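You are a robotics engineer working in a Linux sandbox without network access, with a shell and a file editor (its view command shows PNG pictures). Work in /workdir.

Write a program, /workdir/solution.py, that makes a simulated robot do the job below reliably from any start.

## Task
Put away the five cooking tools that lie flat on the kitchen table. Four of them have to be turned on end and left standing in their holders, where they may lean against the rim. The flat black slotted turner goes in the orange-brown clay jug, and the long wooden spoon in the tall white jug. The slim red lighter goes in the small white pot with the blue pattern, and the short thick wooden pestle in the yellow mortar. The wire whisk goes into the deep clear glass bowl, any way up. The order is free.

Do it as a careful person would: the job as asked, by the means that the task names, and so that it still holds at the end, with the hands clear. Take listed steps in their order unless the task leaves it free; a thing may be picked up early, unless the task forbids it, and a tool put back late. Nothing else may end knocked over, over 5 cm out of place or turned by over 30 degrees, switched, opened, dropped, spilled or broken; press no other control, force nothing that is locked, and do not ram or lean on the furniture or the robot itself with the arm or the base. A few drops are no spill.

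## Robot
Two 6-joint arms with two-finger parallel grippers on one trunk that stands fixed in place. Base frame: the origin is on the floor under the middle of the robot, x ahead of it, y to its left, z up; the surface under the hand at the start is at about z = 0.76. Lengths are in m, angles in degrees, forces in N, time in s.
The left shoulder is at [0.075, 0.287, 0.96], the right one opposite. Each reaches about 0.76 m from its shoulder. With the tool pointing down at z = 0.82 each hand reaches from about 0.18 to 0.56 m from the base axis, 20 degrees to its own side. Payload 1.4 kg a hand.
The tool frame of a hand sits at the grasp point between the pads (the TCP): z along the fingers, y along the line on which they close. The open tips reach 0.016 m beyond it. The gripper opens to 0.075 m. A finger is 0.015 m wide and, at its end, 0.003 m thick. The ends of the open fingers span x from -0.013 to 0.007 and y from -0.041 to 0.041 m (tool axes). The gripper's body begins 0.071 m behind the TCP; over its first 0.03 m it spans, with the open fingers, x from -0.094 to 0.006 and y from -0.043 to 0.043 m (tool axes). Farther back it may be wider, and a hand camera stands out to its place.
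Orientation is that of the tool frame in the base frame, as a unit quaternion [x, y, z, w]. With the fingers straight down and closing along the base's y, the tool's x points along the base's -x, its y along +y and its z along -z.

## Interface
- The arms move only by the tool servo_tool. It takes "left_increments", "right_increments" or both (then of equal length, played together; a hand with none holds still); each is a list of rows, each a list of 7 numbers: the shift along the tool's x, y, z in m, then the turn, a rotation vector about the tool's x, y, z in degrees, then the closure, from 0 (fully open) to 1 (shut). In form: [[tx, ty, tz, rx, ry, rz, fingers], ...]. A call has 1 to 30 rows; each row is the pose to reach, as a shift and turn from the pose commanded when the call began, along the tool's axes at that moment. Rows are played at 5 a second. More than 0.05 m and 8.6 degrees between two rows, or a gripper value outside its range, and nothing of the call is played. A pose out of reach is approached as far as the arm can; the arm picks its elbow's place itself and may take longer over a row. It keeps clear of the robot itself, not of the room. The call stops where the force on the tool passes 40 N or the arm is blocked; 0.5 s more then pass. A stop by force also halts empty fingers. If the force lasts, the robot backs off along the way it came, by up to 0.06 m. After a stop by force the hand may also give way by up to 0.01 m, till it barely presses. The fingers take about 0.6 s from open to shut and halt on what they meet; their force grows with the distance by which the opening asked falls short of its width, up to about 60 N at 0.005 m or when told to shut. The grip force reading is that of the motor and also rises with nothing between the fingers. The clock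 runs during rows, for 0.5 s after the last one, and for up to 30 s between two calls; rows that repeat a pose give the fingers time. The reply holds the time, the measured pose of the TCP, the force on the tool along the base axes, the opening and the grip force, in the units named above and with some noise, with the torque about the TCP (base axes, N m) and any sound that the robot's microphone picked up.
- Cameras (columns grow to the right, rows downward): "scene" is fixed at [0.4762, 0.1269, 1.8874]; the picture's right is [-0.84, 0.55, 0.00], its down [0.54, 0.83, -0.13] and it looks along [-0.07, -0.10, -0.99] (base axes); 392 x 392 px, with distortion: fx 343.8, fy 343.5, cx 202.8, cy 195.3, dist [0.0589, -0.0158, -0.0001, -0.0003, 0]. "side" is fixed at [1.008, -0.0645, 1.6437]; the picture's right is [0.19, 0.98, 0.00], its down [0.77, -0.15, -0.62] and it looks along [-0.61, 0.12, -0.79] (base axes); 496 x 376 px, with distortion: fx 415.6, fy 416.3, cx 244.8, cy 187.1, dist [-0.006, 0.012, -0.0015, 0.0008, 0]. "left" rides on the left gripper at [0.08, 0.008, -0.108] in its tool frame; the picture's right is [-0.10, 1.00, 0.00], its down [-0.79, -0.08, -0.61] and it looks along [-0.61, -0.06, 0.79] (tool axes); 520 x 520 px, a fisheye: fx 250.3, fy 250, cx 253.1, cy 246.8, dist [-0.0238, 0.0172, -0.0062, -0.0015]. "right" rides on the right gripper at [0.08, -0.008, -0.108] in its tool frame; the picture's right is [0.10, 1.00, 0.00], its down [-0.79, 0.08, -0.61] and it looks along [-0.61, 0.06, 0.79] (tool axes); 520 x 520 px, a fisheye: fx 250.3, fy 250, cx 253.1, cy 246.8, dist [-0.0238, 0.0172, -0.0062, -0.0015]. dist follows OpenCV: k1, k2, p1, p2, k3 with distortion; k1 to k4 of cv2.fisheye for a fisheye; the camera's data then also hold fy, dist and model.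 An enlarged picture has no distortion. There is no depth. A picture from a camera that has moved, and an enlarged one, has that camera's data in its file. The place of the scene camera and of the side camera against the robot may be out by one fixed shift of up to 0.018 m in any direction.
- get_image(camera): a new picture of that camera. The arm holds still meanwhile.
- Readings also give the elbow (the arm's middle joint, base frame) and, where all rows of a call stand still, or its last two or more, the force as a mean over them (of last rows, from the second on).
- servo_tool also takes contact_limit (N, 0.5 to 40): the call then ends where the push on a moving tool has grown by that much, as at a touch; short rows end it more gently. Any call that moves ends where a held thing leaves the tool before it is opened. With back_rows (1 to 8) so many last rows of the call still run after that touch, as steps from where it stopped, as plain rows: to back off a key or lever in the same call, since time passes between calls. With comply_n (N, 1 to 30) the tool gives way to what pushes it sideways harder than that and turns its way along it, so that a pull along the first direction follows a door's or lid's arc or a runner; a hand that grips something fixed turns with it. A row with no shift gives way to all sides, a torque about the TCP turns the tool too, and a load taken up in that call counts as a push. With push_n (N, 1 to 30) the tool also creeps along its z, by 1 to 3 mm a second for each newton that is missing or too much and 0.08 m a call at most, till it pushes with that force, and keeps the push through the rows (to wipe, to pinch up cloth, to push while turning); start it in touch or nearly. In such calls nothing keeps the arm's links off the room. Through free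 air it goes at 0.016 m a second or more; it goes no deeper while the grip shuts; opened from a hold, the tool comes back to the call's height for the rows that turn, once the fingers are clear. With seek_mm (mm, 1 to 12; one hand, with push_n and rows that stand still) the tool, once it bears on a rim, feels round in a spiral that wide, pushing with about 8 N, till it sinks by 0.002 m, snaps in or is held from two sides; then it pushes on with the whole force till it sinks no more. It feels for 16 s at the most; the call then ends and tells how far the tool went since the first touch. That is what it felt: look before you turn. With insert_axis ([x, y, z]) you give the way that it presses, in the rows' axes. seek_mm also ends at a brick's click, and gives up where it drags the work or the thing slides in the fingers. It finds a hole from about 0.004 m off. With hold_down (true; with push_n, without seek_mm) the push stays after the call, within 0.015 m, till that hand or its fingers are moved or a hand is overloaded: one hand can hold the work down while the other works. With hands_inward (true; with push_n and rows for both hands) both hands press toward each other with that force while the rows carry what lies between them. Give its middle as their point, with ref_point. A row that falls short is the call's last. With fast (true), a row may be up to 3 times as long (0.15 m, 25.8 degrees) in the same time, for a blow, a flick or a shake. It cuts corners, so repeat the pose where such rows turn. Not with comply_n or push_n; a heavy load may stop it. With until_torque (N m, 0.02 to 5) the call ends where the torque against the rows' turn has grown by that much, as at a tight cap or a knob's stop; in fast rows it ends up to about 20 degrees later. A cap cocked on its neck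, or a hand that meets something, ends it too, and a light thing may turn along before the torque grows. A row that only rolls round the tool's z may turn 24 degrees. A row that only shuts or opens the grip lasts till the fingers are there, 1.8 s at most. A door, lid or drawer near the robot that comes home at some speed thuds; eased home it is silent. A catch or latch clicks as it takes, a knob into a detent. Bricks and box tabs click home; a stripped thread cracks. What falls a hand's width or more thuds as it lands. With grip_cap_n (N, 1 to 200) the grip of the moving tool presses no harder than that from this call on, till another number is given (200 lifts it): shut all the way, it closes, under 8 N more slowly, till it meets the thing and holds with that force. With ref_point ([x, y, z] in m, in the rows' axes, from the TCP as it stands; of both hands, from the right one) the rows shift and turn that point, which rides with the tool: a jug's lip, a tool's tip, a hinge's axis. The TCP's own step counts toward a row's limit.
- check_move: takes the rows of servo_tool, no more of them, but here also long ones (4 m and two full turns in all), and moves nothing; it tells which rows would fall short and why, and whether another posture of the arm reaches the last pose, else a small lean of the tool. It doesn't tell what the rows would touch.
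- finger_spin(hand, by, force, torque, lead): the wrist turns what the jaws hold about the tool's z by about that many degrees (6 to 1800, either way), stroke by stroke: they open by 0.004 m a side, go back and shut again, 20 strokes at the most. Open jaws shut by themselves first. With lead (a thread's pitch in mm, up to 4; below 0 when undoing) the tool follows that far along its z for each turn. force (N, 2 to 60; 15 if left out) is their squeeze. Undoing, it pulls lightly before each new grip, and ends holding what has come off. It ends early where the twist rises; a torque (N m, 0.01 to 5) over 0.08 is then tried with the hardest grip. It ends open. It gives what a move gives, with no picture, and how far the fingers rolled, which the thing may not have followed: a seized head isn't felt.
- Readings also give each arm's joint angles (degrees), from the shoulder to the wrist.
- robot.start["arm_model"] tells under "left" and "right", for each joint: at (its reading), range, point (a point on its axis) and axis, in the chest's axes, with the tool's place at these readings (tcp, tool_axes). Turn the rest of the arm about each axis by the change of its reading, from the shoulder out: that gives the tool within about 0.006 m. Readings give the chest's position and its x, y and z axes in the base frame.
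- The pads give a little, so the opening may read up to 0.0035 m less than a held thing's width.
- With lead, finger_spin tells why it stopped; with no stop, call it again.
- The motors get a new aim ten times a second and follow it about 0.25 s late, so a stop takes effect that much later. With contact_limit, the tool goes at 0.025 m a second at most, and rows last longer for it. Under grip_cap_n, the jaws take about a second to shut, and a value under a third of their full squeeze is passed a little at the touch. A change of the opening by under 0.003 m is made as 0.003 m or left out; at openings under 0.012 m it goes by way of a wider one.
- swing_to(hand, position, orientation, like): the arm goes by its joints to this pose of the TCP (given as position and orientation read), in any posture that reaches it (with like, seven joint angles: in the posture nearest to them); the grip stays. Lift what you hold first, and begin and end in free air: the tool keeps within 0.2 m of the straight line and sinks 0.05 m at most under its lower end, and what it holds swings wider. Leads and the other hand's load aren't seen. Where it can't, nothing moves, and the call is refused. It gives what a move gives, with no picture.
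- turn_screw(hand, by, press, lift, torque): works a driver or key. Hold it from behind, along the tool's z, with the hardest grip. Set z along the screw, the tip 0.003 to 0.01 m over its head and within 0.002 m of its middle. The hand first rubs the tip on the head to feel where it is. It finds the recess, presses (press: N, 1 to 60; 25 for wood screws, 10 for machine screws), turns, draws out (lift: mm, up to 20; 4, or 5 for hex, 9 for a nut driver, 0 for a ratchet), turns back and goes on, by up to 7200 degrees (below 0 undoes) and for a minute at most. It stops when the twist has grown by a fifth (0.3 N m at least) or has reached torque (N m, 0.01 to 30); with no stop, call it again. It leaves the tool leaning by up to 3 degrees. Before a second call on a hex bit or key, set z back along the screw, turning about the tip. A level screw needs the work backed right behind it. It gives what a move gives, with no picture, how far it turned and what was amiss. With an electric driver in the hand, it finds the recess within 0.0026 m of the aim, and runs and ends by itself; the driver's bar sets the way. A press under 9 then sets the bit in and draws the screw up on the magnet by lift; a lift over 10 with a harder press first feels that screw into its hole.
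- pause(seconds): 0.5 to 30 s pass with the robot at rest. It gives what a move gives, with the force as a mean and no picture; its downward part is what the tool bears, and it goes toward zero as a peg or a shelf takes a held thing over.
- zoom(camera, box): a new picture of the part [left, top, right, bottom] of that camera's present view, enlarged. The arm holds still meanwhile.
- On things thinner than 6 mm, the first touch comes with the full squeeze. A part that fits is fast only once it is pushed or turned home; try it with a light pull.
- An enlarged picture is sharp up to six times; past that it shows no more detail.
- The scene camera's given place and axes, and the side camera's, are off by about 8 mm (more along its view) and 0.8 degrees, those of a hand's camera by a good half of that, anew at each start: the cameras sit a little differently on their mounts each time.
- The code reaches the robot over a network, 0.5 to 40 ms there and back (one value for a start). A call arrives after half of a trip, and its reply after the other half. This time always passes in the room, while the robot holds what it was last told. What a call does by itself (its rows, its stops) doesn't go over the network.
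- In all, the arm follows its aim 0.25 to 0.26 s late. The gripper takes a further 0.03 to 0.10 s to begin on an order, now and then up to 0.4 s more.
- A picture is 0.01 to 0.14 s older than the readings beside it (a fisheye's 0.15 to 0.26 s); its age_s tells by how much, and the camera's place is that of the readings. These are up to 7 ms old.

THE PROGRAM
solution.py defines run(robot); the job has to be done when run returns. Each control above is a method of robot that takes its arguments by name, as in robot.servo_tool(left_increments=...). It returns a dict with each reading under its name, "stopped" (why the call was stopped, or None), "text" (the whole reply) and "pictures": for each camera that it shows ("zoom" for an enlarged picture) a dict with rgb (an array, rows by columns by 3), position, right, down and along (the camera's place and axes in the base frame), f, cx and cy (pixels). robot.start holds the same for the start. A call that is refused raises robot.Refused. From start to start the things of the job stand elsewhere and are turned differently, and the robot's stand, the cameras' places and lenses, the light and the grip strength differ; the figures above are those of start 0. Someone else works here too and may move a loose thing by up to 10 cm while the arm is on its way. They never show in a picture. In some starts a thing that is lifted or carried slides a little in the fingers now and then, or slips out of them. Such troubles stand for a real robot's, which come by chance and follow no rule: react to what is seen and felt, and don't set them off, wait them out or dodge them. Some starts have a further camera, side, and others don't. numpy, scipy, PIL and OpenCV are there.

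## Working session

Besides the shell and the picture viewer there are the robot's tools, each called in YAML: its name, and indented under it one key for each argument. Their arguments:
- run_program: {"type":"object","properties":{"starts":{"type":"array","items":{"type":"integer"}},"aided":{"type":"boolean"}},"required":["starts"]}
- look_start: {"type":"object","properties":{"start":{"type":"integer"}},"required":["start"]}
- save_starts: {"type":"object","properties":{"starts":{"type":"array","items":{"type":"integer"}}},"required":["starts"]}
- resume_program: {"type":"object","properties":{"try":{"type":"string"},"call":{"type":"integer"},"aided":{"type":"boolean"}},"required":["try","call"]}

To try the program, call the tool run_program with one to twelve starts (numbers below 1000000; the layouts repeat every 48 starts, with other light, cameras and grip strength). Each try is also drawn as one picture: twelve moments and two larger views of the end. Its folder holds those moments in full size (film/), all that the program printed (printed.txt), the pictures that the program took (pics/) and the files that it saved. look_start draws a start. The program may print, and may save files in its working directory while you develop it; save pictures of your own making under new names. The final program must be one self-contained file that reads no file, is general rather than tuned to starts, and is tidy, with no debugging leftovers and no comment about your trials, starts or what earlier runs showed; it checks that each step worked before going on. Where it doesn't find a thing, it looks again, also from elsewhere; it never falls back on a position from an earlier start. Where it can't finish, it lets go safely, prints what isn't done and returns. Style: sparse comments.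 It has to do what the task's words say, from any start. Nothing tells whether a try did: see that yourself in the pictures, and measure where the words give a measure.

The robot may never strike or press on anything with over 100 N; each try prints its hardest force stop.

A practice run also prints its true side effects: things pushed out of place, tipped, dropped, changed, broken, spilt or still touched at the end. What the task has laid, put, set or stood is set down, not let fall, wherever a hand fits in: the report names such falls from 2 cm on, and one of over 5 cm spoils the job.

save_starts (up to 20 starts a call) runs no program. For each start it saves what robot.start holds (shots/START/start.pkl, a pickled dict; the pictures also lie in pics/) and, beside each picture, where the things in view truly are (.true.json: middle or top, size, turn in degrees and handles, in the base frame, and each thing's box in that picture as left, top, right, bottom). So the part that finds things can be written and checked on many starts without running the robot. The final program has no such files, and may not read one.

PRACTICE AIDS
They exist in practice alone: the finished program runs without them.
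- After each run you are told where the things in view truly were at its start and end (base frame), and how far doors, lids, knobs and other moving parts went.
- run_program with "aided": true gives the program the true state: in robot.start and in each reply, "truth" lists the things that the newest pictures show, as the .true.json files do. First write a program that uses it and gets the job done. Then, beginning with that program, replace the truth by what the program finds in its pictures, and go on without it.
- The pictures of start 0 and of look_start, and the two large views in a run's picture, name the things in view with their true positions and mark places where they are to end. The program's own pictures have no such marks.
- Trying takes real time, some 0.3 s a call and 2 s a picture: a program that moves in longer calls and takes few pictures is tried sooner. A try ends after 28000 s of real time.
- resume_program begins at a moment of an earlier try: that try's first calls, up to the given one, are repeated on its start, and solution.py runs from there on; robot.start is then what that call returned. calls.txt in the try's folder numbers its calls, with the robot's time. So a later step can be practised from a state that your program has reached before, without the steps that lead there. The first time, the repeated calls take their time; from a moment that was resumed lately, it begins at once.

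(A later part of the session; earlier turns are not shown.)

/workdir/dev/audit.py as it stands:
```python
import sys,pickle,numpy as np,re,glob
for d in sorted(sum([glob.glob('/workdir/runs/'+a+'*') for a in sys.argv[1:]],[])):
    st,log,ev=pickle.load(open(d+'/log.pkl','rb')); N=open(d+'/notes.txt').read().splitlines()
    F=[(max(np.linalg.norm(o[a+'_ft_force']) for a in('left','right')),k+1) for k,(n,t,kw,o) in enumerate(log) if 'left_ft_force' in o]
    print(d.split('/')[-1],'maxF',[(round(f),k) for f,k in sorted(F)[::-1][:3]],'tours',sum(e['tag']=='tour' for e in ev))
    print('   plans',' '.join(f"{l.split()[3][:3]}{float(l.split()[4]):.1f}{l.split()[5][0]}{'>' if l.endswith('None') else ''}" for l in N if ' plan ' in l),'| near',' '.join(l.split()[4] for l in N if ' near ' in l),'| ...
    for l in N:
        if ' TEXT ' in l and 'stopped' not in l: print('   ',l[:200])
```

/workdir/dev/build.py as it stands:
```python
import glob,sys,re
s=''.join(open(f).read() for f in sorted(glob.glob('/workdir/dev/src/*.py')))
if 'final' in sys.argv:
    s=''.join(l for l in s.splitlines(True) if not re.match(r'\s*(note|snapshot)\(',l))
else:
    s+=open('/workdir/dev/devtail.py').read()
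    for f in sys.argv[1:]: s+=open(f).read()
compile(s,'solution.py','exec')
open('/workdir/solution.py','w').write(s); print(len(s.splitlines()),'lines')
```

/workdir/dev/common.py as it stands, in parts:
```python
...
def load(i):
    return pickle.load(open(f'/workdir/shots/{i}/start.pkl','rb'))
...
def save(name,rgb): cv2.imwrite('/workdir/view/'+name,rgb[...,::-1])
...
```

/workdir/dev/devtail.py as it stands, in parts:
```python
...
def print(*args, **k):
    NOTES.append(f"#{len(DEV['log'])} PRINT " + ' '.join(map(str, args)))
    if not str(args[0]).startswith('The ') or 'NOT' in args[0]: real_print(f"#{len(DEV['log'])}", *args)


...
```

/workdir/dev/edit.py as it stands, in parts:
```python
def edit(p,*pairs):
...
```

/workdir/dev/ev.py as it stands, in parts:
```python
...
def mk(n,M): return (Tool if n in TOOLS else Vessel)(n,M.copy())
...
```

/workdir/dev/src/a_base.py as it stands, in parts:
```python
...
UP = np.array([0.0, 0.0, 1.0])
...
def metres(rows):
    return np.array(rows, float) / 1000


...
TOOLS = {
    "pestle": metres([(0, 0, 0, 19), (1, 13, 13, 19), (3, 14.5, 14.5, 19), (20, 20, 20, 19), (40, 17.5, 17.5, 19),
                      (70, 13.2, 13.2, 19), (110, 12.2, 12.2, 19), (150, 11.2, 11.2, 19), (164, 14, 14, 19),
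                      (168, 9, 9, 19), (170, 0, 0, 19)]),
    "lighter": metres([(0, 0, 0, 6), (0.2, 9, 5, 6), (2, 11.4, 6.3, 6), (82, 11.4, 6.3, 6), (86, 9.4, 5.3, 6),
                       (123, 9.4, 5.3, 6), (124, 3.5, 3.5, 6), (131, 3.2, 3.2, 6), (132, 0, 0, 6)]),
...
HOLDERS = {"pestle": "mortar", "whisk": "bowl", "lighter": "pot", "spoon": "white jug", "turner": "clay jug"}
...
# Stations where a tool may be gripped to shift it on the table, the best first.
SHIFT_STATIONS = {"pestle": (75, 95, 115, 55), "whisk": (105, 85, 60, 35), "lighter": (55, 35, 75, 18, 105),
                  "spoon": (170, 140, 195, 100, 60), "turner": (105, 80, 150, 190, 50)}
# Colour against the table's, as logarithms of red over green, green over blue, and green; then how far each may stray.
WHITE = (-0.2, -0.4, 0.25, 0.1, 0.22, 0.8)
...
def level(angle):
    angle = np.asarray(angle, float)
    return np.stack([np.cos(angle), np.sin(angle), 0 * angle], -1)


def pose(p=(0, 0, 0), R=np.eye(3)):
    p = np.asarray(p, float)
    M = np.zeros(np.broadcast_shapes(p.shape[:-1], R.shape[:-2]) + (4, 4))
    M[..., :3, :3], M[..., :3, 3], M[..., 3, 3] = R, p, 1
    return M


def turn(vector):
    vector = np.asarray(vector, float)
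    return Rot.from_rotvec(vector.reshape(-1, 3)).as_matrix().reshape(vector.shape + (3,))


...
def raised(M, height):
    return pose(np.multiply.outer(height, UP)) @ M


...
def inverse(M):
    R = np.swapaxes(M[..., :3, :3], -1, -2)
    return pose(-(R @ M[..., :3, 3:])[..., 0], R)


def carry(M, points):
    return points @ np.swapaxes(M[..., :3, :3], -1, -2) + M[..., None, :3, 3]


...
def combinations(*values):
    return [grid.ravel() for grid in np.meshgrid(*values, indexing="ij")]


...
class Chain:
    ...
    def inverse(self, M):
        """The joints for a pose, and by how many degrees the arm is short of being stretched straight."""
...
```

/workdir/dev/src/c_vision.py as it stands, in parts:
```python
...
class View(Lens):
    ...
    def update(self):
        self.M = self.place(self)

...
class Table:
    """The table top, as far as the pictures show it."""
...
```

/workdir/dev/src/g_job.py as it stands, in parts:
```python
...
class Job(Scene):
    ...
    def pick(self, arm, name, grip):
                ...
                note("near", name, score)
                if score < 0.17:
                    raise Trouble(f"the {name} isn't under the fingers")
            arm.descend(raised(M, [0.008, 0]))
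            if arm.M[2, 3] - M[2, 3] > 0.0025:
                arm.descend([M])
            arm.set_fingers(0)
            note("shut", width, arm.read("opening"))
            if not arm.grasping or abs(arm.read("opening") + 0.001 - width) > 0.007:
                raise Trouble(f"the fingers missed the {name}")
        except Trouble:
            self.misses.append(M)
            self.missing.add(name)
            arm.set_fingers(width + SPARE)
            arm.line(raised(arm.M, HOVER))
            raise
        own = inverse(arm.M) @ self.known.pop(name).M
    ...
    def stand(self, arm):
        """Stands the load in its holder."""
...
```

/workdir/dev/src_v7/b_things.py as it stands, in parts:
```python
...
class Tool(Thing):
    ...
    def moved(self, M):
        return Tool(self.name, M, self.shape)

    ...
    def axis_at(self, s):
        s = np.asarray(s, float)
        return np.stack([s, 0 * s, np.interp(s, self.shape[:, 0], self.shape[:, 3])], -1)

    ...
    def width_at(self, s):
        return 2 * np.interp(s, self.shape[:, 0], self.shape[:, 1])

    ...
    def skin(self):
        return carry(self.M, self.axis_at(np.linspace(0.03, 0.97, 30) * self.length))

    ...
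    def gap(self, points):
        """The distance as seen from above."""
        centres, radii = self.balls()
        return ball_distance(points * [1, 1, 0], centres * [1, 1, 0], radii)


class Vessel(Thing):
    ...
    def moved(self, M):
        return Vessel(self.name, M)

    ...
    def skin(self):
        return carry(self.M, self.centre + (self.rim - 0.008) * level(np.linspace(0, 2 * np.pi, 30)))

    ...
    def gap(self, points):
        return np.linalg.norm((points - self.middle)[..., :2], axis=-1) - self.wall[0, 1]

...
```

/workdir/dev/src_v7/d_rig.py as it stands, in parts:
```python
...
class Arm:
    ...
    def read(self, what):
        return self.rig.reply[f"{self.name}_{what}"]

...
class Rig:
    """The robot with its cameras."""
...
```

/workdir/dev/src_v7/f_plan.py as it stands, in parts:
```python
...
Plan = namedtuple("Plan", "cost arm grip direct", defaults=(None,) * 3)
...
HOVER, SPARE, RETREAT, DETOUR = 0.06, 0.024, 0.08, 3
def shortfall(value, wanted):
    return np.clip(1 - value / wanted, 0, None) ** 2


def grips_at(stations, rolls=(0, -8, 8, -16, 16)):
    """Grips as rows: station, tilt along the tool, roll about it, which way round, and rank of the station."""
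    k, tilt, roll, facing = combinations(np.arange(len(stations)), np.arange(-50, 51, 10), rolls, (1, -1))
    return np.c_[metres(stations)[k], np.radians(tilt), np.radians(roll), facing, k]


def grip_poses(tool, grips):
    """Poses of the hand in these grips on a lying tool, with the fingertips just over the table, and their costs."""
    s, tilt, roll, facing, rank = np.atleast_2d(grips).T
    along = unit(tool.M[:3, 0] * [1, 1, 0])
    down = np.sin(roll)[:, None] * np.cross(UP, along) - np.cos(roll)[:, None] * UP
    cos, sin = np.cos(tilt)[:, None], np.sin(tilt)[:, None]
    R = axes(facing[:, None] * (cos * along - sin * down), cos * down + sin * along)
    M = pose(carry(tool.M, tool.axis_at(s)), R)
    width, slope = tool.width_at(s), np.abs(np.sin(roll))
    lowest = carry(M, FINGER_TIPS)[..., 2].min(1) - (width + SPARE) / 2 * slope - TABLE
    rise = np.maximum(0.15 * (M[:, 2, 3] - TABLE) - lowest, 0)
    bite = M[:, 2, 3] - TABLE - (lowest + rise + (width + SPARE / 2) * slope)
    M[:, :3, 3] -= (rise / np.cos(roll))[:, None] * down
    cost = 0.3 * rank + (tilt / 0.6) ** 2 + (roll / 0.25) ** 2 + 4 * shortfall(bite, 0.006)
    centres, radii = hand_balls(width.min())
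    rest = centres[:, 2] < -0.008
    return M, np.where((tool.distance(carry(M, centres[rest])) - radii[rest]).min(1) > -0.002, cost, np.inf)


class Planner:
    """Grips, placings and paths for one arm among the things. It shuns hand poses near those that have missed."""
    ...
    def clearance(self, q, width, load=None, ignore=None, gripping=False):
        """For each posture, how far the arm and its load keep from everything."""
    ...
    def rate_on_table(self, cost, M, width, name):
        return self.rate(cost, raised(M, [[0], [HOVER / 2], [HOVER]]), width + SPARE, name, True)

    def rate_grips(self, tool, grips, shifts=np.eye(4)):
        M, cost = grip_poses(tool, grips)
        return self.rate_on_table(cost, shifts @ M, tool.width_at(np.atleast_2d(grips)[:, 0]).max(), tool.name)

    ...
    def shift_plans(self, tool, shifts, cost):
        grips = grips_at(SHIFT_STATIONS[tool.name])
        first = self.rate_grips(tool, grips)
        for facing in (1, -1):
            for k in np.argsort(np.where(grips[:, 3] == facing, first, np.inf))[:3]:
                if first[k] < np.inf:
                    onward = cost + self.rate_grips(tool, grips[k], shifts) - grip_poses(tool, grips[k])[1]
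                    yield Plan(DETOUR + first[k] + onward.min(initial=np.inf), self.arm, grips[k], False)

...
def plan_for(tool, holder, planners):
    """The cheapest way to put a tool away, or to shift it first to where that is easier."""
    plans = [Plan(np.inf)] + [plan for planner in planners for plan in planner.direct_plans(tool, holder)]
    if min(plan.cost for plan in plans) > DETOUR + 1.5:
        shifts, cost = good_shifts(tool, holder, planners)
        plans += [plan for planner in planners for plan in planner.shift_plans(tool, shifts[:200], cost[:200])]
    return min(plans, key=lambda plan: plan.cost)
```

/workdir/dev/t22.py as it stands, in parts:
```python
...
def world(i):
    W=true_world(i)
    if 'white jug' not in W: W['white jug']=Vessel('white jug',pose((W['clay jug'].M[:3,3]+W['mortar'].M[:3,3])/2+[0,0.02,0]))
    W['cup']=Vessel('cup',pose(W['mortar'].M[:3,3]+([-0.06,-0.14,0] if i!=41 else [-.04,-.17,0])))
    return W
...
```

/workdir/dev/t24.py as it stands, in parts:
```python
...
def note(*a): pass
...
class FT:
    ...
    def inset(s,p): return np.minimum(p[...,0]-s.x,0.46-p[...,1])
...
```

```bash
cd /workdir/dev; grep -E " (search|plan) (pestle)" ../runs/028_start6216/notes.txt | cut -c1-210 | tail -14; grep -E " (search|plan) (lighter)" ../runs/028_start747/notes.txt | cut -c1-210 | tail -6; cat t24.py | head -30; python3 - <<'E'
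from PIL import Image
import glob
ims=[]
for r in ('028_start6216','028_start747','023_start540'):
    fs=sorted(glob.glob(f'/workdir/runs/{r}/pics/*_zoom.png'),key=lambda f:int(f.split('/')[-1].split('_')[0]))[-8:]
    ims+= [fs[3 if '6216' in r else 4 if '540' in r else 1],fs[6]]
S=Image.new('RGB',(1500,1000))
for k,f in enumerate(ims): S.paste(Image.open(f).convert('RGB').resize((500,500)),(500*(k//2),500*(k%2)))
S.save('s2.png')
E
```

```text
#50 c56 search pestle (0.320 0.285 0.270 0.257 0.229 0.142) ([pestle mid [ 0.354 -0.353  0.78 ] x [-0.995 -0.084 -0.061] err [-12  -1  -3] true yaw -84.0 tilt 87])
#58 c69 plan pestle 4.865 right [ 0.055 -0.175 -0.14   1.     3.   ] None
#134 c84 plan pestle 0.085 right [ 0.13  -0.175  0.    -1.     0.   ] 0
#202 c101 search pestle (0.276 0.173) ([pestle mid [ 0.617 -0.419  0.777] x [ 0.755 -0.654 -0.046] err [-13  -1   1] true yaw 48.0 tilt 92])
#202 c102 plan pestle inf None None None
#262 c121 search pestle (0.291 0.162) ([pestle mid [ 0.617 -0.419  0.777] x [ 0.755 -0.654 -0.046] err [-13  -1   1] true yaw 48.0 tilt 92])
#847 c249 plan pestle inf None None None
#907 c270 search pestle (0.277 0.166 0.155) ([pestle mid [ 0.617 -0.419  0.779] x [ 0.767 -0.641 -0.028] err [-13  -1   3] true yaw 48.0 tilt 92])
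#907 c271 plan pestle inf None None None
#949 c286 search pestle (0.278 0.174) ([pestle mid [ 0.617 -0.42   0.779] x [ 0.756 -0.654 -0.027] err [-13  -2   3] true yaw 48.0 tilt 92])
#949 c287 plan pestle inf None None None
#991 c301 search pestle (0.298 0.190) ([pestle mid [ 0.617 -0.419  0.777] x [ 0.755 -0.654 -0.046] err [-13  -1   1] true yaw 48.0 tilt 92])
#1089 c325 plan pestle inf None None None
#1149 c348 search pestle (0.305 0.168) ([pestle mid [ 0.617 -0.419  0.779] x [ 0.756 -0.655 -0.02 ] err [-13  -1   3] true yaw 48.0 tilt 92])
#781 c231 plan lighter inf None None None
#838 c242 search lighter (0.545 0.471 0.366 0.351) ([lighter mid [ 0.529 -0.061  0.767] x [ 0.18  -0.984  0.004] err [-5  1  1] true yaw -170.0 tilt 90])
#838 c242 plan lighter inf None None None
#877 c250 search lighter (0.459 0.428 0.388 0.353 0.325 0.321 0.314) ([lighter mid [ 0.531 -0.061  0.766] x [ 0.209 -0.978 -0.008] err [-3  1  0] true yaw -170.0 tilt 90])
#877 c251 plan lighter inf None None None
#919 c259 search lighter (0.525 0.494 0.475 0.386 0.323 0.306) ([lighter mid [ 0.529 -0.063  0.766] x [ 0.18  -0.984 -0.006] err [-5 -1  0] true yaw -170.0 tilt 90])
from t22 import *
def note(*a): pass
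import dv; dv.note=note
class FT:
    def __init__(s,W): s.x=min(W['turner'].balls()[0][:,0].min(),W['spoon'].balls()[0][:,0].min(),W['pestle'].balls()[0][:,0].min())-0.02
    def inset(s,p): return np.minimum(p[...,0]-s.x,0.46-p[...,1])
    def bare(s,p): return s.inset(p)
if __name__=='__main__':
  order=[[n for n in HOLDERS if n[0]==c][0] for c in sys.argv[2]]
  for i in (range(int(sys.argv[1]),48,2) if len(sys.argv[1])==1 else range(48) if sys.argv[1]=='all' else map(int,sys.argv[1].split(','))):
    W=world(i); O={}; t0=time.time(); tb=FT(W)
    for n in order:
        o=''
        for rep in range(3):
            Ps=[Planner(a,list(W.values()),tb,[]) for a in rig.arms]; holder=W[HOLDERS[n]]
            p=plan_for(W[n],holder,Ps)
            if p.arm is None or p.cost==np.inf: o+=f' {n[:3]} NONE'; break
            P=Ps[p.arm.name=='right']; G=grip_poses(W[n],p.grip)[0][0]
            room=P.clearance(p.arm.inverse(G[None])[0],W[n].width_at(p.grip[0])+SPARE,None,n,True)[0]
            o+=f' {n[0].upper()}{p.arm.name[0]}{p.cost:.1f}'+(f'({room*1000:.0f})' if room<0.012 else '')+('' if p.direct else '>')
            load=W[n].moved(inverse(G)@W[n].M)
            if not p.direct:
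                sh,c=good_shifts(W[n],holder,Ps); c=P.rate_on_table(c,sh@G,0.024,n); W[n]=W[n].moved(sh[c.argmin()]@W[n].M); continue
            pl=P.placings(W[n],holder); c=P.rate_placings(load,*pl); k=c.argmin(); path=pl[0][:,k]
            q,m=p.arm.inverse(path@inverse(load.M)); room=P.clearance(q,0.045,None,n).min()
            o+=('t' if k%2 else '')+(f'[{room*1000:.0f},m{m.min():.0f}]' if room<0.014 or m.min()<7 else '')
            W[n]=W[n].moved(path[-1]); W[n]=W[n].moved(W[n].upright(holder,[W[n].stand.rest],[np.degrees(np.arctan2(*(path[-1,1::-1,0])))],[0])[0]) if n in('spoon','lighter') else W[n]; break
        O[n]=o
    print(f'{i:2d}',''.join(O[n] for n in sorted(O)),flush=True)
```

View /workdir/dev/s2.png

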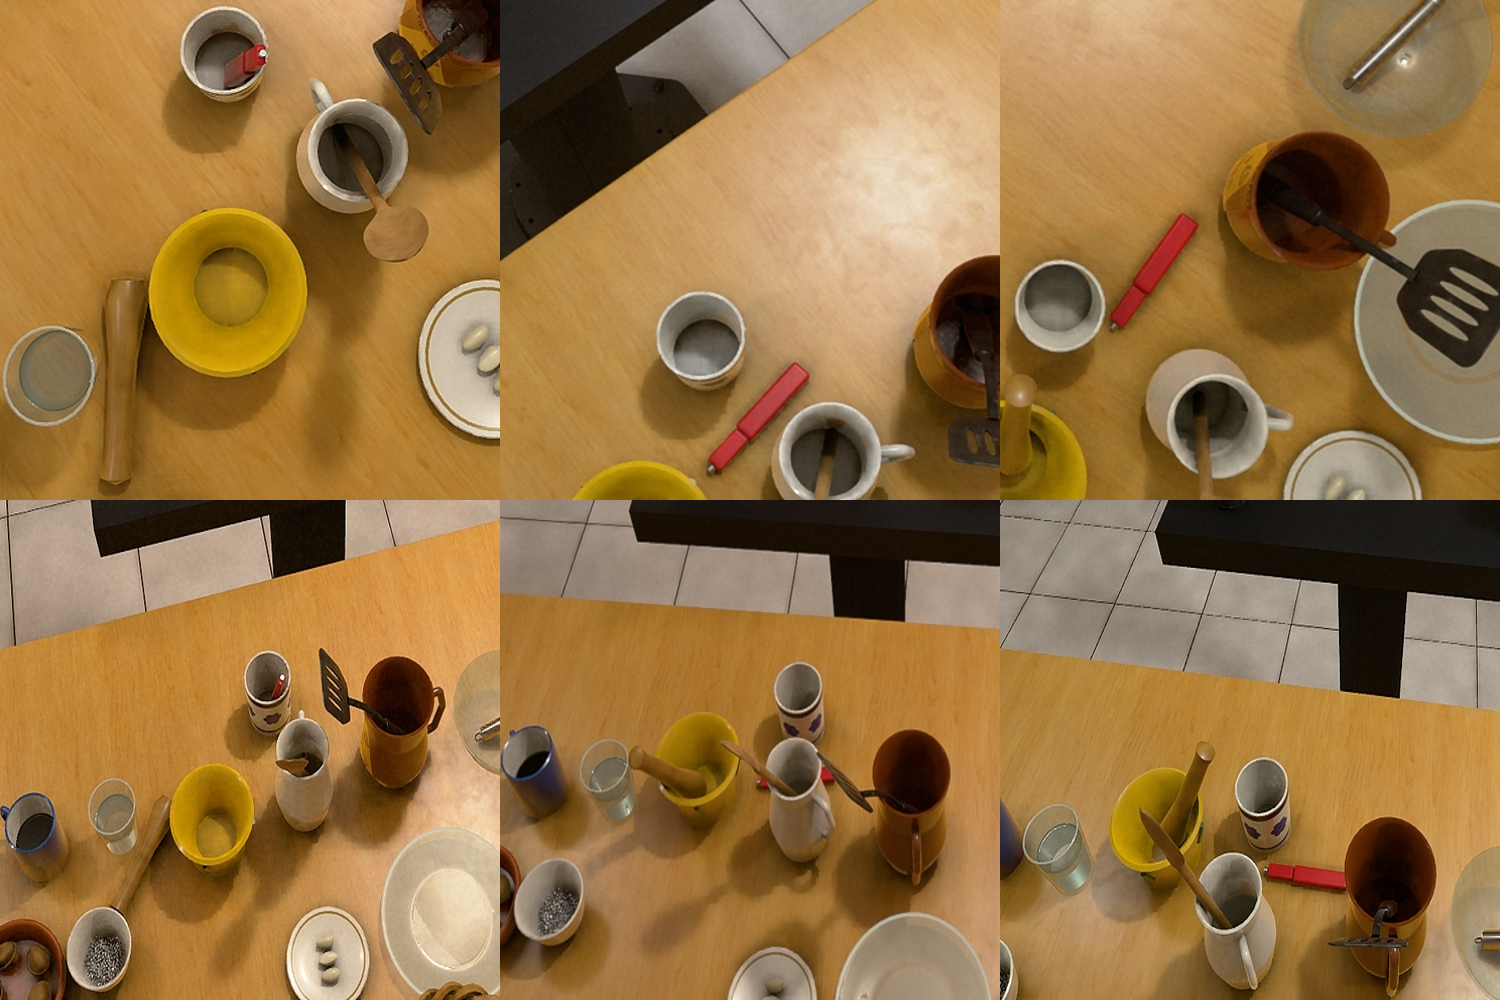

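```bash
cd /workdir/dev; cat > t68.py <<'E'
from ev import *
import pickle
def scene(run,name,which=0):
    st,log,E=pickle.load(open(f'/workdir/runs/{run}/log.pkl','rb'))
    k=[int(l.split()[0][1:]) for l in open(f'/workdir/runs/{run}/notes.txt') if f'plan {name} inf' in l][which]
    e=[e for e in E if e['k']>=k][0]
    class R: start=st
    rig=Rig(R); rig.reply=[o for n,t,kw,o in log[:k] if 'left_position' in o][-1]
    for a,x in zip(rig.arms,e['arms']): a.offsets.x,a.shift.x=x['offsets'],x['shift']
    tb=Table.__new__(Table); tb.__dict__.update(e['table'])
    W={n:mk(n,M) for n,M in e['known'].items()}
    return rig,W,[Vessel('cup',M) for M in e['cups']],tb
CASES=[('028_start6216','pestle'),('028_start747','lighter'),('023_start540','lighter')]
if __name__=='__main__':
  for run,name in CASES:
    rig,W,cups,tb=scene(run,name); tool=W[name]; print(run,tool.middle)
    grips=grips_at(np.linspace(8,tool.length*1000-(8 if name=='pestle' else 14),9),(0,-8,8,-16,16,-24,24,-32,32))
    for skew in (0,15,-15,30,-30,45,-45):
        M,cost=grip_poses(tool,grips); at=pose(carry(tool.M,tool.axis_at(grips[:,0])))
        M=at@pose(R=turn(np.radians(skew)*UP))@inverse(at)@M
        for arm in rig.arms:
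            P=Planner(arm,list(W.values())+cups,tb,[]); stages=raised(M,[[0],[0.03],[0.06]])
            margin=np.min([arm.inverse(S)[1] for S in stages],0); able=np.nonzero((margin>0.5)&(cost<np.inf))[0]
            if not len(able): continue
            w=tool.width_at(grips[:,0]).max()+SPARE
            room=np.min([P.clearance(arm.inverse(S[able])[0],w,None,name,True) for S in stages],0); j=able[room.argmax()]
            print('  skew',skew,arm.name,len(able),'room %.0f'%(room.max()*1000),'n',(room>0.002).sum(),'s %.0f'%(grips[j,0]*1000),np.degrees(grips[j,1:3]),grips[j,3],'margin %.0f cost %.1f'%(margin[j],cost[j]))
E
python3 t68.py
```

```text
028_start6216 [ 0.61 -0.3   0.86]
  skew 0 right 29 room 66 n 28 s 162 [-20. -24.] 1.0 margin 5 cost 5.5
  skew 15 right 42 room 66 n 30 s 162 [-20. -24.] 1.0 margin 7 cost 5.5
  skew -15 right 30 room 68 n 29 s 162 [ 50. -24.] -1.0 margin 7 cost 7.3
  skew 30 right 34 room 70 n 31 s 162 [-30. -16.] 1.0 margin 5 cost 4.4
  skew -30 right 59 room 70 n 46 s 162 [ 40. -16.] -1.0 margin 7 cost 5.0
  skew 45 right 24 room 71 n 24 s 162 [-30. -16.] 1.0 margin 7 cost 4.4
  skew -45 right 26 room 76 n 26 s 162 [50.  0.] -1.0 margin 7 cost 4.5Traceback (most recent call last):
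  File "/workdir/dev/t68.py", line 16, in <module>
    rig,W,cups,tb=scene(run,name); tool=W[name]; print(run,tool.middle)
                                        ~^^^^^^
KeyError: 'lighter'
```

```bash
cd /workdir/dev; python3 - <<'E'
s=open('t68.py').read()
s=s.replace("e=[e for e in E if e['k']>=k][0]","e=[e for e in E if e['k']>k and name in e['known'] and mk(name,e['known'][name]).lying][0]")
s=s.replace("print(run,tool.middle)","print(run,tool.middle,[n for n in TOOLS if n in W and not W[n].lying])")
open('t68.py','w').write(s)
E
python3 t68.py
```

```text
028_start6216 [ 0.62 -0.42  0.78] []
  skew 0 right 192 room 2 n 0 s 8 [40. 32.] -1.0 margin 41 cost 21.8
  skew 15 right 197 room 1 n 0 s 8 [50. 32.] -1.0 margin 44 cost 22.6
  skew -15 right 179 room 3 n 2 s 8 [30. 32.] -1.0 margin 39 cost 21.2
  skew 30 right 199 room -7 n 0 s 8 [40. 24.] -1.0 margin 34 cost 8.6
  skew -30 right 285 room 5 n 2 s 8 [20. 32.] -1.0 margin 36 cost 20.8
  skew 45 right 197 room -6 n 0 s 143 [ 30. -24.] -1.0 margin 4 cost 12.4
  skew -45 right 351 room 5 n 1 s 8 [20. 32.] -1.0 margin 37 cost 20.8
028_start747 [ 0.53 -0.06  0.77] ['pestle', 'whisk']
  skew 0 left 175 room 4 n 2 s 8 [50.  8.] -1.0 margin 27 cost 5.2
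  skew 0 right 643 room 11 n 4 s 8 [20. 32.] 1.0 margin 9 cost 43.9
  skew 15 left 194 room 7 n 2 s 8 [50. -8.] -1.0 margin 25 cost 5.2
  skew 15 right 688 room 5 n 2 s 8 [30. 24.] 1.0 margin 7 cost 26.4
  skew -15 left 325 room 22 n 29 s 8 [10. 32.] 1.0 margin 5 cost 43.7
  skew -15 right 600 room 22 n 5 s 8 [10. 32.] 1.0 margin 5 cost 43.7
  skew 30 left 206 room 11 n 8 s 8 [ 50. -16.] -1.0 margin 28 cost 14.0
  skew 30 right 621 room 1 n 0 s 8 [30.  8.] 1.0 margin 2 cost 3.9
  skew -30 left 360 room 18 n 24 s 8 [ 0. 24.] 1.0 margin 18 cost 25.7
  skew -30 right 311 room 7 n 4 s 8 [ 0. 32.] 1.0 margin 3 cost 43.6
  skew 45 left 207 room 14 n 13 s 8 [ 50. -24.] -1.0 margin 31 cost 27.8
  skew 45 right 529 room -1 n 0 s 8 [50.  0.] -1.0 margin 9 cost 2.1
  skew -45 left 343 room 14 n 17 s 22 [10. 32.] 1.0 margin 25 cost 43.9
  skew -45 right 318 room -2 n 0 s 36 [-10.  16.] 1.0 margin 2 cost 12.5
023_start540 [ 0.65 -0.04  0.77] ['pestle', 'whisk']
  skew 0 left 60 room 24 n 19 s 22 [30. 32.] -1.0 margin 8 cost 47.8
  skew 0 right 154 room -3 n 0 s 36 [-20.  32.] 1.0 margin 3 cost 47.6
  skew 15 left 32 room 21 n 16 s 22 [40. 32.] -1.0 margin 14 cost 48.4
  skew 15 right 93 room 6 n 1 s 63 [ 0. 32.] 1.0 margin 1 cost 47.6
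  skew -15 left 19 room 22 n 6 s 8 [10. 32.] -1.0 margin 1 cost 47.0
  skew -15 right 111 room -3 n 0 s 8 [-40.  24.] 1.0 margin 2 cost 29.6
  skew 30 left 33 room 11 n 11 s 36 [50. 16.] -1.0 margin 8 cost 16.2
  skew 30 right 90 room 14 n 5 s 49 [10. 32.] 1.0 margin 3 cost 47.5
  skew -30 left 9 room 15 n 3 s 8 [ 0. 32.] -1.0 margin 3 cost 46.9
  skew -30 right 79 room -7 n 0 s 22 [-50.  16.] 1.0 margin 10 cost 16.0
  skew 45 left 31 room 13 n 11 s 8 [50. 24.] -1.0 margin 15 cost 30.4
  skew 45 right 137 room 26 n 12 s 22 [20. 32.] 1.0 margin 6 cost 47.4
  skew -45 left 26 room 10 n 6 s 22 [-40.  32.] 1.0 margin 9 cost 48.4
  skew -45 right 87 room 10 n 4 s 22 [-40.  32.] 1.0 margin 4 cost 48.4
```

```bash
cd /workdir/dev; cat > t69.py <<'E'
from t24 import *
name=sys.argv[1]; mode=sys.argv[2]; rnd=np.random.default_rng(1)
def best(tool,Ps,stations,rolls,skews,tilts=None,spare=SPARE):
    out=np.inf
    grips=grips_at(stations,rolls)
    if tilts is not None:
        g=grips[np.abs(grips[:,1])>0.8].copy(); g[:,1]=np.sign(g[:,1])*np.radians(tilts); grips=np.r_[grips,g]
    grips[:,4]=0
    M0,cost=grip_poses(tool,grips); at=pose(carry(tool.M,tool.axis_at(grips[:,0])))
    for skew in skews:
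        M=at@pose(R=turn(np.radians(skew)*UP))@inverse(at)@M0
        for P in Ps: out=min(out,P.rate_on_table(cost+(skew/20)**2,M,tool.width_at(grips[:,0]).max(),name).min())
    return out
res=[]
for i in range(48):
    W=world(i); tb=FT(W)
    for n in list(HOLDERS)[:list(HOLDERS).index(name)]: W.pop(n)
    for rep in range(5):
        while True:
            d=level(rnd.uniform(0,7))*rnd.uniform(0.05,0.1 if mode=='move' else 0.16); t=W[name]
            t=t.moved(pose(t.middle*[1,1,0]+d,turn(UP*(0 if mode=='move' else rnd.uniform(0,7))))@pose(-t.middle*[1,1,0])@t.M)
            if min(o.gap(t.skin()).min() for n,o in W.items() if n!=name)>0.022 and tb.inset(t.skin()).min()>0: break
        Ps=[Planner(a,[o for n,o in W.items() if n!=name]+[t],tb,[]) for a in rig.arms]
        base=best(t,Ps,SHIFT_STATIONS[name]+t.stand.stations,(0,-8,8,-16,16),(0,))
        r=[base]*4
        if base>14:
            S=SHIFT_STATIONS[name]+t.stand.stations+((8,) if name=='lighter' else (15,35,160))
            r=[base,best(t,Ps,S,(0,-8,8,-16,16),(0,)),best(t,Ps,S,(0,-8,8,-16,16),(0,20,-20)),best(t,Ps,S,(0,-8,8,-16,16),(0,20,-20,40,-40))]
        res.append(r)
R=np.array(res); print(name,mode,len(R),'none',(R==np.inf).sum(0),'>20',(R>20).sum(0),'>14',(R>14).sum(0))
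E
(python3 t69.py lighter move & python3 t69.py lighter drop; wait; python3 t69.py pestle drop) 2>&1 | tail
```

```text
lighter drop 240 none [14 13  7  6] >20 [16 16  7  7] >14 [21 21 11  8]
lighter move 240 none [9 8 1 0] >20 [13 13  3  0] >14 [33 32  8  6]
pestle drop 240 none [10  4  2  2] >20 [10  4  2  2] >14 [10  4  2  2]
```

```bash
cd /workdir/dev; python3 - <<'E'
from edit import edit
edit('a_base.py',
 (('SHIFT_STATIONS = {','# Colour against'),'''SHIFT_STATIONS = {"pestle": (75, 95, 115, 55, 140, 25), "whisk": (105, 85, 60, 35), "lighter": (55, 35, 75, 18, 105, 9),
                  "spoon": (170, 140, 195, 100, 60), "turner": (105, 80, 150, 190, 50)}
'''))
edit('f_plan.py',
 (('def grips_at(','    down = np.sin(roll)'),'''def grips_at(stations, rolls=(0, -8, 8, -16, 16), skews=(0,)):
    """Grips as rows: station, tilt along the tool, roll about it, which way round, skew, and rank of the station."""
    k, tilt, roll, facing, skew = combinations(np.arange(len(stations)), np.arange(-50, 51, 10), rolls, (1, -1), skews)
    return np.c_[metres(stations)[k], np.radians(tilt), np.radians(roll), facing, np.radians(skew), k]


def grip_poses(tool, grips):
    """Poses of the hand in these grips on a lying tool, with the fingertips just over the table, and their costs."""
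    s, tilt, roll, facing, skew, rank = np.atleast_2d(grips).T
    along = level(np.arctan2(tool.M[1, 0], tool.M[0, 0]) + skew)
'''),
 ('(roll / 0.25) ** 2 + 4 * shortfall(bite, 0.006)','(roll / 0.25) ** 2 + 14 * np.abs(skew) + 4 * shortfall(bite, 0.006)'),
 ('grips = grips_at(SHIFT_STATIONS[tool.name])','grips = grips_at(SHIFT_STATIONS[tool.name], skews=(0, -15, 15, -30, 30))'))
edit('g_job.py',
 ('abs(arm.read("opening") + 0.001 - width) > 0.007:','abs(arm.read("opening") + 0.001 - width) > 0.007 + 0.02 * abs(grip[4]):'))
s=open('t69.py').read()
i=s.index("        base=best("); j=s.index("        res.append")
s=s[:i]+'''        S=SHIFT_STATIONS[name]; t0=time.time()
        r=[min(P.rate_grips(t,g).min() for P in Ps) for g in (grips_at(S[:5 if name=='lighter' else 4]),grips_at(S))]
        r.append(r[1] if r[1]<6 else min(P.rate_grips(t,grips_at(S,skews=(0,-15,15,-30,30))).min() for P in Ps))
'''+s[j:]
open('t69.py','w').write(s)
E
(python3 t69.py lighter move & python3 t69.py lighter drop; wait; python3 t69.py pestle drop) 2>&1 | tail; cat > t70.py <<'E'
from t68 import *
for run,name in CASES:
    rig,W,cups,tb=scene(run,name); t0=time.process_time()
    p=plan_for(W[name],W[HOLDERS[name]],[Planner(a,list(W.values())+cups,tb,[]) for a in rig.arms])
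    print(run,p.cost,p.arm and (p.arm.name,p.grip),time.process_time()-t0)
import resource; print(resource.getrusage(0).ru_maxrss/1000)
E
python3 t70.py
```

```text
lighter drop 240 none [17 16  6] >20 [19 19  9] >14 [28 28 18]
lighter move 240 none [10  9  0] >20 [15 14  3] >14 [38 38 27]
pestle drop 240 none [11 10  7] >20 [11 10  7] >14 [11 10  7]
028_start6216 inf None 0.6186564299999999
028_start747 18.890616756783963 ('left', array([ 0.01,  0.17,  0.14,  1.  , -0.26,  5.  ])) 1.5755637399999998
023_start540 35.36310724478712 ('left', array([ 0.04,  0.87,  0.14, -1.  ,  0.52,  1.  ])) 0.9321274099999997
437.8
```

```bash
cd /workdir/dev; (python3 t24.py 0 pwlst > /tmp/new0.txt & python3 t24.py 1 pwlst > /tmp/new1.txt; wait); mv src src_new; cp -r src_v7 src; (python3 t24.py 0 pwlst > /tmp/old0.txt & python3 t24.py 1 pwlst > /tmp/old1.txt; wait); rm -r src; mv src_new src; diff <(cat /tmp/old0.txt /tmp/old1.txt) <(cat /tmp/new0.txt /tmp/new1.txt) | grep '^[<>]' | cut -c1-150; wc -l /tmp/new?.txt
cat > skew.py <<'E'


FORCE = {"lighter": [((9,), 15), ((35, 55), 30)], "pestle": [((25, 140), 30)]}
plain_plan_for = plan_for


def plan_for(tool, holder, planners):
    if FORCE.get(tool.name):
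        stations, skew = FORCE[tool.name].pop()
        grips = grips_at(stations, skews=(skew, -skew))
        plans = [Plan(c.min(), p.arm, grips[c.argmin()], False) for p in planners for c in [p.rate_grips(tool, grips)]]
        plan = min(plans, key=lambda plan: plan.cost)
        note("SKEW", tool.name, plan.cost, plan.grip)
        if plan.cost < np.inf:
            return plan
    return plain_plan_for(tool, holder, planners)
E
python3 build.py final; python3 lint.py; python3 build.py skew.py
```

```text
< 12  Ll17.1(6)> Ll1.6 Pr2.7 Sr2.4t Tl0.4t Wl2.2
> 12  Ll14.4> Ll0.9 Pr2.7 Sr2.4t Tl0.4t Wl2.2
< 18  Ll9.7> Ll0.9 Pr3.6t Sr0.7t Tl0.7t[10,m18] Wl1.0
< 20  Ll8.5> Ll0.8 Pr4.8> Pr0.1 Sr0.2 Tl0.5 Wl2.8t
> 18  Ll9.2(11)> Ll0.9 Pr3.6t Sr0.7t Tl0.7t[10,m18] Wl1.0
> 20  Ll8.5> Ll0.8 Pr4.7> Pr0.1 Sr0.2 Tl0.5 Wl2.8t
< 28  Ll14.8> Ll2.0 Pr2.8 Sr0.5t Tl0.6t Wl0.1
> 28  Ll14.3> Ll1.1 Pr2.8 Sr0.5t Tl0.6t Wl0.1
< 38  Ll9.7> Ll0.9 Pr2.8 Sr0.5t Tl0.5 Wl0.3
> 38  Ll9.4> Ll0.8 Pr2.8 Sr0.5t Tl0.5 Wl0.3
<  1  Ll15.8(10)> Ll1.0 Pr4.1t[36,m5] Sr0.5t Tl0.7t Wl1.0
>  1  Ll13.9> Ll0.9 Pr4.1t[36,m5] Sr0.5t Tl0.7t Wl1.0
  24 /tmp/new0.txt
  24 /tmp/new1.txt
  48 total
1681 lines
unused local outline {'eye'}
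long []
[]
1808 lines
```

```bash
cd /workdir/dev; python3 - <<'E'
s=open('skew.py').read()
s=s.replace('''    if FORCE.get(tool.name):''','''    plain = plain_plan_for(tool, holder, planners)
    if tool.name == "lighter" and not plain.direct and plain.cost > 8.8:
        FORCE["lighter"] = []
    if FORCE.get(tool.name):''').replace("    return plain_plan_for(tool, holder, planners)","    return plain")
open('skew.py','w').write(s)
E
python3 build.py skew.py
```

```text
1811 lines
```

run_program:
  starts: [540,721,786,556,6000,6055]
  aided: true

```text
start 540: the program ran to its end; ended at 553 s after 440 calls; force stops 0; side effects: none; picture: runs/029_start540/film.png
truly, at the start (base frame, m): pestle middle [0.466, -0.302, 0.783], turned -84.0 degrees; mortar top [0.646, -0.26, 0.774], turned -88.0 degrees; turner middle [0.43, 0.18, 0.77], turned -90.0 degrees; clay jug top [0.71, 0.09, 0.765], turned -90.0 degrees; wooden spoon middle [0.453, -0.18, 0.77], turned -91.0 degrees; milk jug top [0.751, -0.11, 0.765], turned 32.0 degrees; lighter middle [0.595, 0.017, 0.766], turned 0.0 degrees; lighter pot top [0.592, -0.112, 0.765], turned -75.0 degrees; whisk middle [0.54, 0.125, 0.787], turned 91.0 degrees; glass bowl middle [0.7, 0.27, 0.796], turned -90.0 degrees; blue and white pot middle [0.592, -0.112, 0.808], turned -75.0 degrees
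truly, at the end (base frame, m): pestle middle [0.644, -0.306, 0.854], turned 107.0 degrees; mortar top [0.646, -0.26, 0.774], turned -88.0 degrees; turner middle [0.755, 0.081, 0.908], turned -8.0 degrees; clay jug top [0.71, 0.09, 0.765], turned -90.0 degrees; wooden spoon middle [0.775, -0.092, 0.911], turned 41.0 degrees; milk jug top [0.751, -0.11, 0.765], turned 32.0 degrees; lighter middle [0.609, -0.122, 0.829], turned 61.0 degrees; lighter pot top [0.592, -0.112, 0.765], turned -75.0 degrees; whisk middle [0.737, 0.343, 0.836], turned 75.0 degrees; glass bowl middle [0.7, 0.27, 0.796], turned -90.0 degrees

start 721: the program ran to its end; ended at 545 s after 451 calls; force stops 0; side effects: none; picture: runs/029_start721/film.png
truly, at the start (base frame, m): pestle middle [0.466, -0.302, 0.783], turned -84.0 degrees; mortar top [0.738, -0.263, 0.774], turned 12.0 degrees; turner middle [0.43, 0.174, 0.77], turned 95.0 degrees; clay jug top [0.717, 0.108, 0.765], turned 6.0 degrees; wooden spoon middle [0.453, -0.18, 0.77], turned -91.0 degrees; milk jug top [0.698, -0.067, 0.765], turned -37.0 degrees; lighter middle [0.595, 0.017, 0.766], turned 0.0 degrees; lighter pot top [0.545, -0.118, 0.765], turned -103.0 degrees; whisk middle [0.539, 0.266, 0.787], turned 90.0 degrees; glass bowl middle [0.688, 0.385, 0.796], turned 8.0 degrees; blue and white pot middle [0.545, -0.118, 0.808], turned -103.0 degrees
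truly, at the end (base frame, m): pestle middle [0.749, -0.309, 0.855], turned 83.0 degrees; mortar top [0.738, -0.263, 0.774], turned 12.0 degrees; turner middle [0.762, 0.102, 0.908], turned -4.0 degrees; wooden spoon middle [0.72, -0.084, 0.903], turned -47.0 degrees; milk jug top [0.698, -0.067, 0.765], turned -37.0 degrees; lighter middle [0.565, -0.118, 0.829], turned 94.0 degrees; lighter pot top [0.545, -0.118, 0.765], turned -103.0 degrees; whisk middle [0.68, 0.46, 0.844], turned 91.0 degrees; glass bowl middle [0.688, 0.385, 0.796], turned 8.0 degrees
#157 Trying again: the whisk has been moved

start 786: the program ran to its end; ended at 487 s after 403 calls; force stops 0; side effects: none; picture: runs/029_start786/film.png
truly, at the start (base frame, m): pestle middle [0.416, -0.302, 0.783], turned -84.0 degrees; mortar top [0.702, -0.19, 0.774], turned 16.0 degrees; turner middle [0.341, 0.157, 0.77], turned 95.0 degrees; clay jug top [0.66, 0.09, 0.765], turned -90.0 degrees; wooden spoon middle [0.403, -0.18, 0.77], turned -91.0 degrees; milk jug top [0.63, -0.033, 0.765], turned -3.0 degrees; lighter middle [0.545, 0.017, 0.766], turned 0.0 degrees; lighter pot top [0.505, -0.207, 0.765], turned 167.0 degrees; whisk middle [0.48, 0.25, 0.787], turned -90.0 degrees; glass bowl middle [0.702, 0.377, 0.796], turned -66.0 degrees; blue and white pot middle [0.505, -0.207, 0.808], turned 167.0 degrees; milk jug middle [0.642, -0.034, 0.835], turned -3.0 degrees; clay jug middle [0.676, 0.09, 0.843], turned -90.0 degrees
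truly, at the end (base frame, m): pestle middle [0.736, -0.224, 0.856], turned 155.0 degrees; mortar top [0.702, -0.19, 0.774], turned 16.0 degrees; turner middle [0.705, 0.085, 0.908], turned -1.0 degrees; wooden spoon middle [0.657, -0.035, 0.903], turned -4.0 degrees; milk jug top [0.63, -0.033, 0.765], turned -3.0 degrees; lighter middle [0.518, -0.223, 0.829], turned 37.0 degrees; lighter pot top [0.505, -0.207, 0.765], turned 168.0 degrees; whisk middle [0.757, 0.325, 0.846], turned -45.0 degrees; glass bowl middle [0.702, 0.377, 0.796], turned -66.0 degrees

start 556: the program ran to its end; ended at 553 s after 452 calls; force stops 0; side effects: none; picture: runs/029_start556/film.png
truly, at the start (base frame, m): pestle middle [0.466, -0.302, 0.783], turned -84.0 degrees; mortar top [0.664, -0.25, 0.774], turned 106.0 degrees; turner middle [0.428, 0.233, 0.77], turned -92.0 degrees; clay jug top [0.728, 0.098, 0.765], turned 8.0 degrees; wooden spoon middle [0.453, -0.18, 0.77], turned -91.0 degrees; lighter middle [0.595, 0.017, 0.766], turned 0.0 degrees; lighter pot top [0.58, -0.09, 0.765], turned -90.0 degrees; whisk middle [0.514, 0.236, 0.787], turned 90.0 degrees; glass bowl middle [0.665, 0.369, 0.796], turned 0.0 degrees; blue and white pot middle [0.58, -0.09, 0.808], turned -90.0 degrees
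truly, at the end (base frame, m): pestle middle [0.698, -0.284, 0.857], turned 158.0 degrees; mortar top [0.664, -0.25, 0.774], turned 106.0 degrees; turner middle [0.761, 0.067, 0.908], turned -41.0 degrees; wooden spoon middle [0.704, -0.072, 0.903], turned 54.0 degrees; milk jug top [0.688, -0.092, 0.765], turned 96.0 degrees; lighter middle [0.596, -0.105, 0.83], turned 49.0 degrees; lighter pot top [0.58, -0.09, 0.765], turned -90.0 degrees; whisk middle [0.666, 0.443, 0.845], turned 88.0 degrees; glass bowl middle [0.665, 0.369, 0.796], turned 0.0 degrees
#155 Trying again: the whisk has been moved

start 6000: the program ran to its end; ended at 532 s after 446 calls; force stops 0; side effects: none; picture: runs/029_start6000/film.png
truly, at the start (base frame, m): pestle middle [0.366, -0.302, 0.783], turned -84.0 degrees; mortar top [0.68, -0.262, 0.774], turned 76.0 degrees; turner middle [0.3, 0.203, 0.77], turned 94.0 degrees; clay jug top [0.597, 0.117, 0.765], turned 176.0 degrees; wooden spoon middle [0.353, -0.18, 0.77], turned -91.0 degrees; milk jug top [0.592, -0.045, 0.765], turned -90.0 degrees; lighter middle [0.495, 0.017, 0.766], turned 0.0 degrees; lighter pot top [0.45, -0.149, 0.765], turned -119.0 degrees; whisk middle [0.438, 0.283, 0.787], turned 94.0 degrees; glass bowl middle [0.588, 0.332, 0.796], turned -178.0 degrees; blue and white pot middle [0.45, -0.149, 0.808], turned -119.0 degrees; clay jug middle [0.596, 0.101, 0.843], turned 176.0 degrees; milk jug middle [0.592, -0.058, 0.835], turned -90.0 degrees
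truly, at the end (base frame, m): pestle middle [0.715, -0.294, 0.859], turned 132.0 degrees; mortar top [0.68, -0.262, 0.774], turned 76.0 degrees; turner middle [0.63, 0.085, 0.908], turned -46.0 degrees; wooden spoon middle [0.618, -0.045, 0.904], turned 2.0 degrees; milk jug top [0.592, -0.045, 0.765], turned -90.0 degrees; lighter middle [0.451, -0.169, 0.83], turned -7.0 degrees; lighter pot top [0.45, -0.149, 0.765], turned -119.0 degrees; whisk middle [0.586, 0.406, 0.845], turned 89.0 degrees; glass bowl middle [0.588, 0.332, 0.796], turned -178.0 degrees

start 6055: the program ran to its end; ended at 486 s after 404 calls; force stops 0; side effects: none; picture: runs/029_start6055/film.png
truly, at the start (base frame, m): pestle middle [0.416, -0.252, 0.783], turned -84.0 degrees; mortar top [0.676, -0.202, 0.774], turned -58.0 degrees; turner middle [0.38, 0.23, 0.77], turned -90.0 degrees; clay jug top [0.66, 0.14, 0.765], turned -90.0 degrees; wooden spoon middle [0.403, -0.13, 0.77], turned -91.0 degrees; milk jug top [0.66, -0.007, 0.765], turned -114.0 degrees; lighter middle [0.545, 0.067, 0.766], turned 0.0 degrees; lighter pot top [0.484, -0.127, 0.765], turned 4.0 degrees; whisk middle [0.48, 0.3, 0.787], turned -90.0 degrees; glass bowl middle [0.617, 0.343, 0.796], turned 180.0 degrees; blue and white pot middle [0.484, -0.127, 0.808], turned 4.0 degrees; clay jug middle [0.676, 0.14, 0.843], turned -90.0 degrees; mug middle [0.62, -0.492, 0.806], turned -130.0 degrees; water glass middle [0.64, -0.35, 0.808], turned -90.0 degrees; milk jug middle [0.655, -0.019, 0.835], turned -114.0 degrees
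truly, at the end (base frame, m): pestle middle [0.708, -0.234, 0.859], turned 139.0 degrees; mortar top [0.676, -0.202, 0.774], turned -58.0 degrees; turner middle [0.695, 0.111, 0.908], turned -40.0 degrees; clay jug top [0.66, 0.14, 0.765], turned -90.0 degrees; wooden spoon middle [0.687, -0.01, 0.903], turned -11.0 degrees; milk jug top [0.66, -0.007, 0.765], turned -114.0 degrees; lighter middle [0.482, -0.145, 0.828], turned -4.0 degrees; lighter pot top [0.484, -0.127, 0.765], turned 4.0 degrees; whisk middle [0.692, 0.376, 0.84], turned 42.0 degrees; glass bowl middle [0.617, 0.343, 0.796], turned 180.0 degrees
```

```bash
cd /workdir/dev; for d in ../runs/029*; do echo $d; grep -E " (SKEW|plan (lighter|pestle))" $d/notes.txt | cut -d' ' -f1,3- | cut -c1-110; done; python3 t59.py 029 2>&1 | cut -c1-200 | tail -8; python3 audit.py 029 | grep maxF
```

```text
../runs/029_start540
#58 SKEW pestle 11.236 [0.14  0.    0.14  1.    0.524 1.   ]
#58 plan pestle 11.236 right [0.14  0.    0.14  1.    0.524 1.   ] None
#101 plan pestle 0.085 right [ 0.13  -0.175  0.    -1.     0.     0.   ] 0
#200 plan lighter 15.675 left [ 0.055  0.698  0.14  -1.     0.262  0.   ] None
#245 plan lighter 2.498 right [ 0.118  0.     0.    -1.     0.     1.   ] 0
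../runs/029_start556
#58 SKEW pestle 9.926 [0.14  0.    0.14  1.    0.524 1.   ]
#58 plan pestle 9.926 right [0.14  0.    0.14  1.    0.524 1.   ] None
#99 plan pestle 0.069 right [ 0.13  0.    0.   -1.    0.    0.  ] 0
#248 plan lighter 14.356 left [0.018 0.524 0.14  1.    0.    3.   ] None
#293 plan lighter 2.323 left [ 0.118  0.     0.    -1.     0.     1.   ] 0
../runs/029_start6000
#58 SKEW pestle 9.442 [ 0.025  0.    -0.279  1.    -0.524  0.   ]
#58 plan pestle 9.442 right [ 0.025  0.    -0.279  1.    -0.524  0.   ] None
#100 plan pestle 1.393 right [ 0.115  0.     0.14  -1.     0.     1.   ] 0
#198 SKEW lighter 8.708 [ 0.035  0.349  0.    -1.     0.524  0.   ]
#198 plan lighter 8.708 left [ 0.035  0.349  0.    -1.     0.524  0.   ] None
#243 SKEW lighter 3.984 [ 0.009  0.175  0.    -1.     0.262  0.   ]
#243 plan lighter 3.984 left [ 0.009  0.175  0.    -1.     0.262  0.   ] None
#288 plan lighter 0.856 left [ 0.118  0.     0.    -1.     0.     1.   ] 0
../runs/029_start6055
#58 SKEW pestle 8.795 [ 0.025 -0.175 -0.279  1.     0.524  0.   ]
#58 plan pestle 8.795 right [ 0.025 -0.175 -0.279  1.     0.524  0.   ] None
#102 plan pestle 0.159 right [ 0.13  0.    0.   -1.    0.    0.  ] 0
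#204 plan lighter 9.907 left [ 0.055  0.349  0.14  -1.     0.     0.   ] None
#249 plan lighter 1.700 left [ 0.118 -0.175  0.    -1.     0.     1.   ] 0
../runs/029_start721
#58 SKEW pestle 9.972 [0.14  0.175 0.279 1.    0.524 1.   ]
#58 plan pestle 9.972 right [0.14  0.175 0.279 1.    0.524 1.   ] None
#101 plan pestle 0.085 right [ 0.13  -0.175  0.    -1.     0.     0.   ] 0
#250 plan lighter 14.715 left [0.  0.5 0.1 1.  0.  5. ] None
#295 plan lighter 1.565 left [ 0.118  0.175  0.    -1.     0.     1.   ] 0
../runs/029_start786
#58 SKEW pestle 9.800 [ 0.025  0.    -0.279  1.    -0.524  0.   ]
#58 plan pestle 9.800 right [ 0.025  0.    -0.279  1.    -0.524  0.   ] None
#102 plan pestle 0.000 right [ 0.13  0.    0.   -1.    0.    0.  ] 0
#204 plan lighter 9.219 left [0.  0.5 0.  1.  0.  5. ] None
#248 plan lighter 0.905 left [ 0.118  0.     0.    -1.     0.     1.   ] 0
029_start556 #151 whisk 66mm 0d
029_start721 #153 whisk 55mm -1d
029_start540 maxF [(14, 323), (14, 202), (14, 123)] tours 1
029_start556 maxF [(16, 222), (14, 217), (13, 433)] tours 1
029_start6000 maxF [(12, 357), (12, 363), (11, 226)] tours 0
029_start6055 maxF [(16, 370), (15, 273), (14, 375)] tours 0
029_start721 maxF [(16, 428), (14, 234), (14, 258)] tours 1
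029_start786 maxF [(12, 211), (10, 21), (10, 272)] tours 0
```

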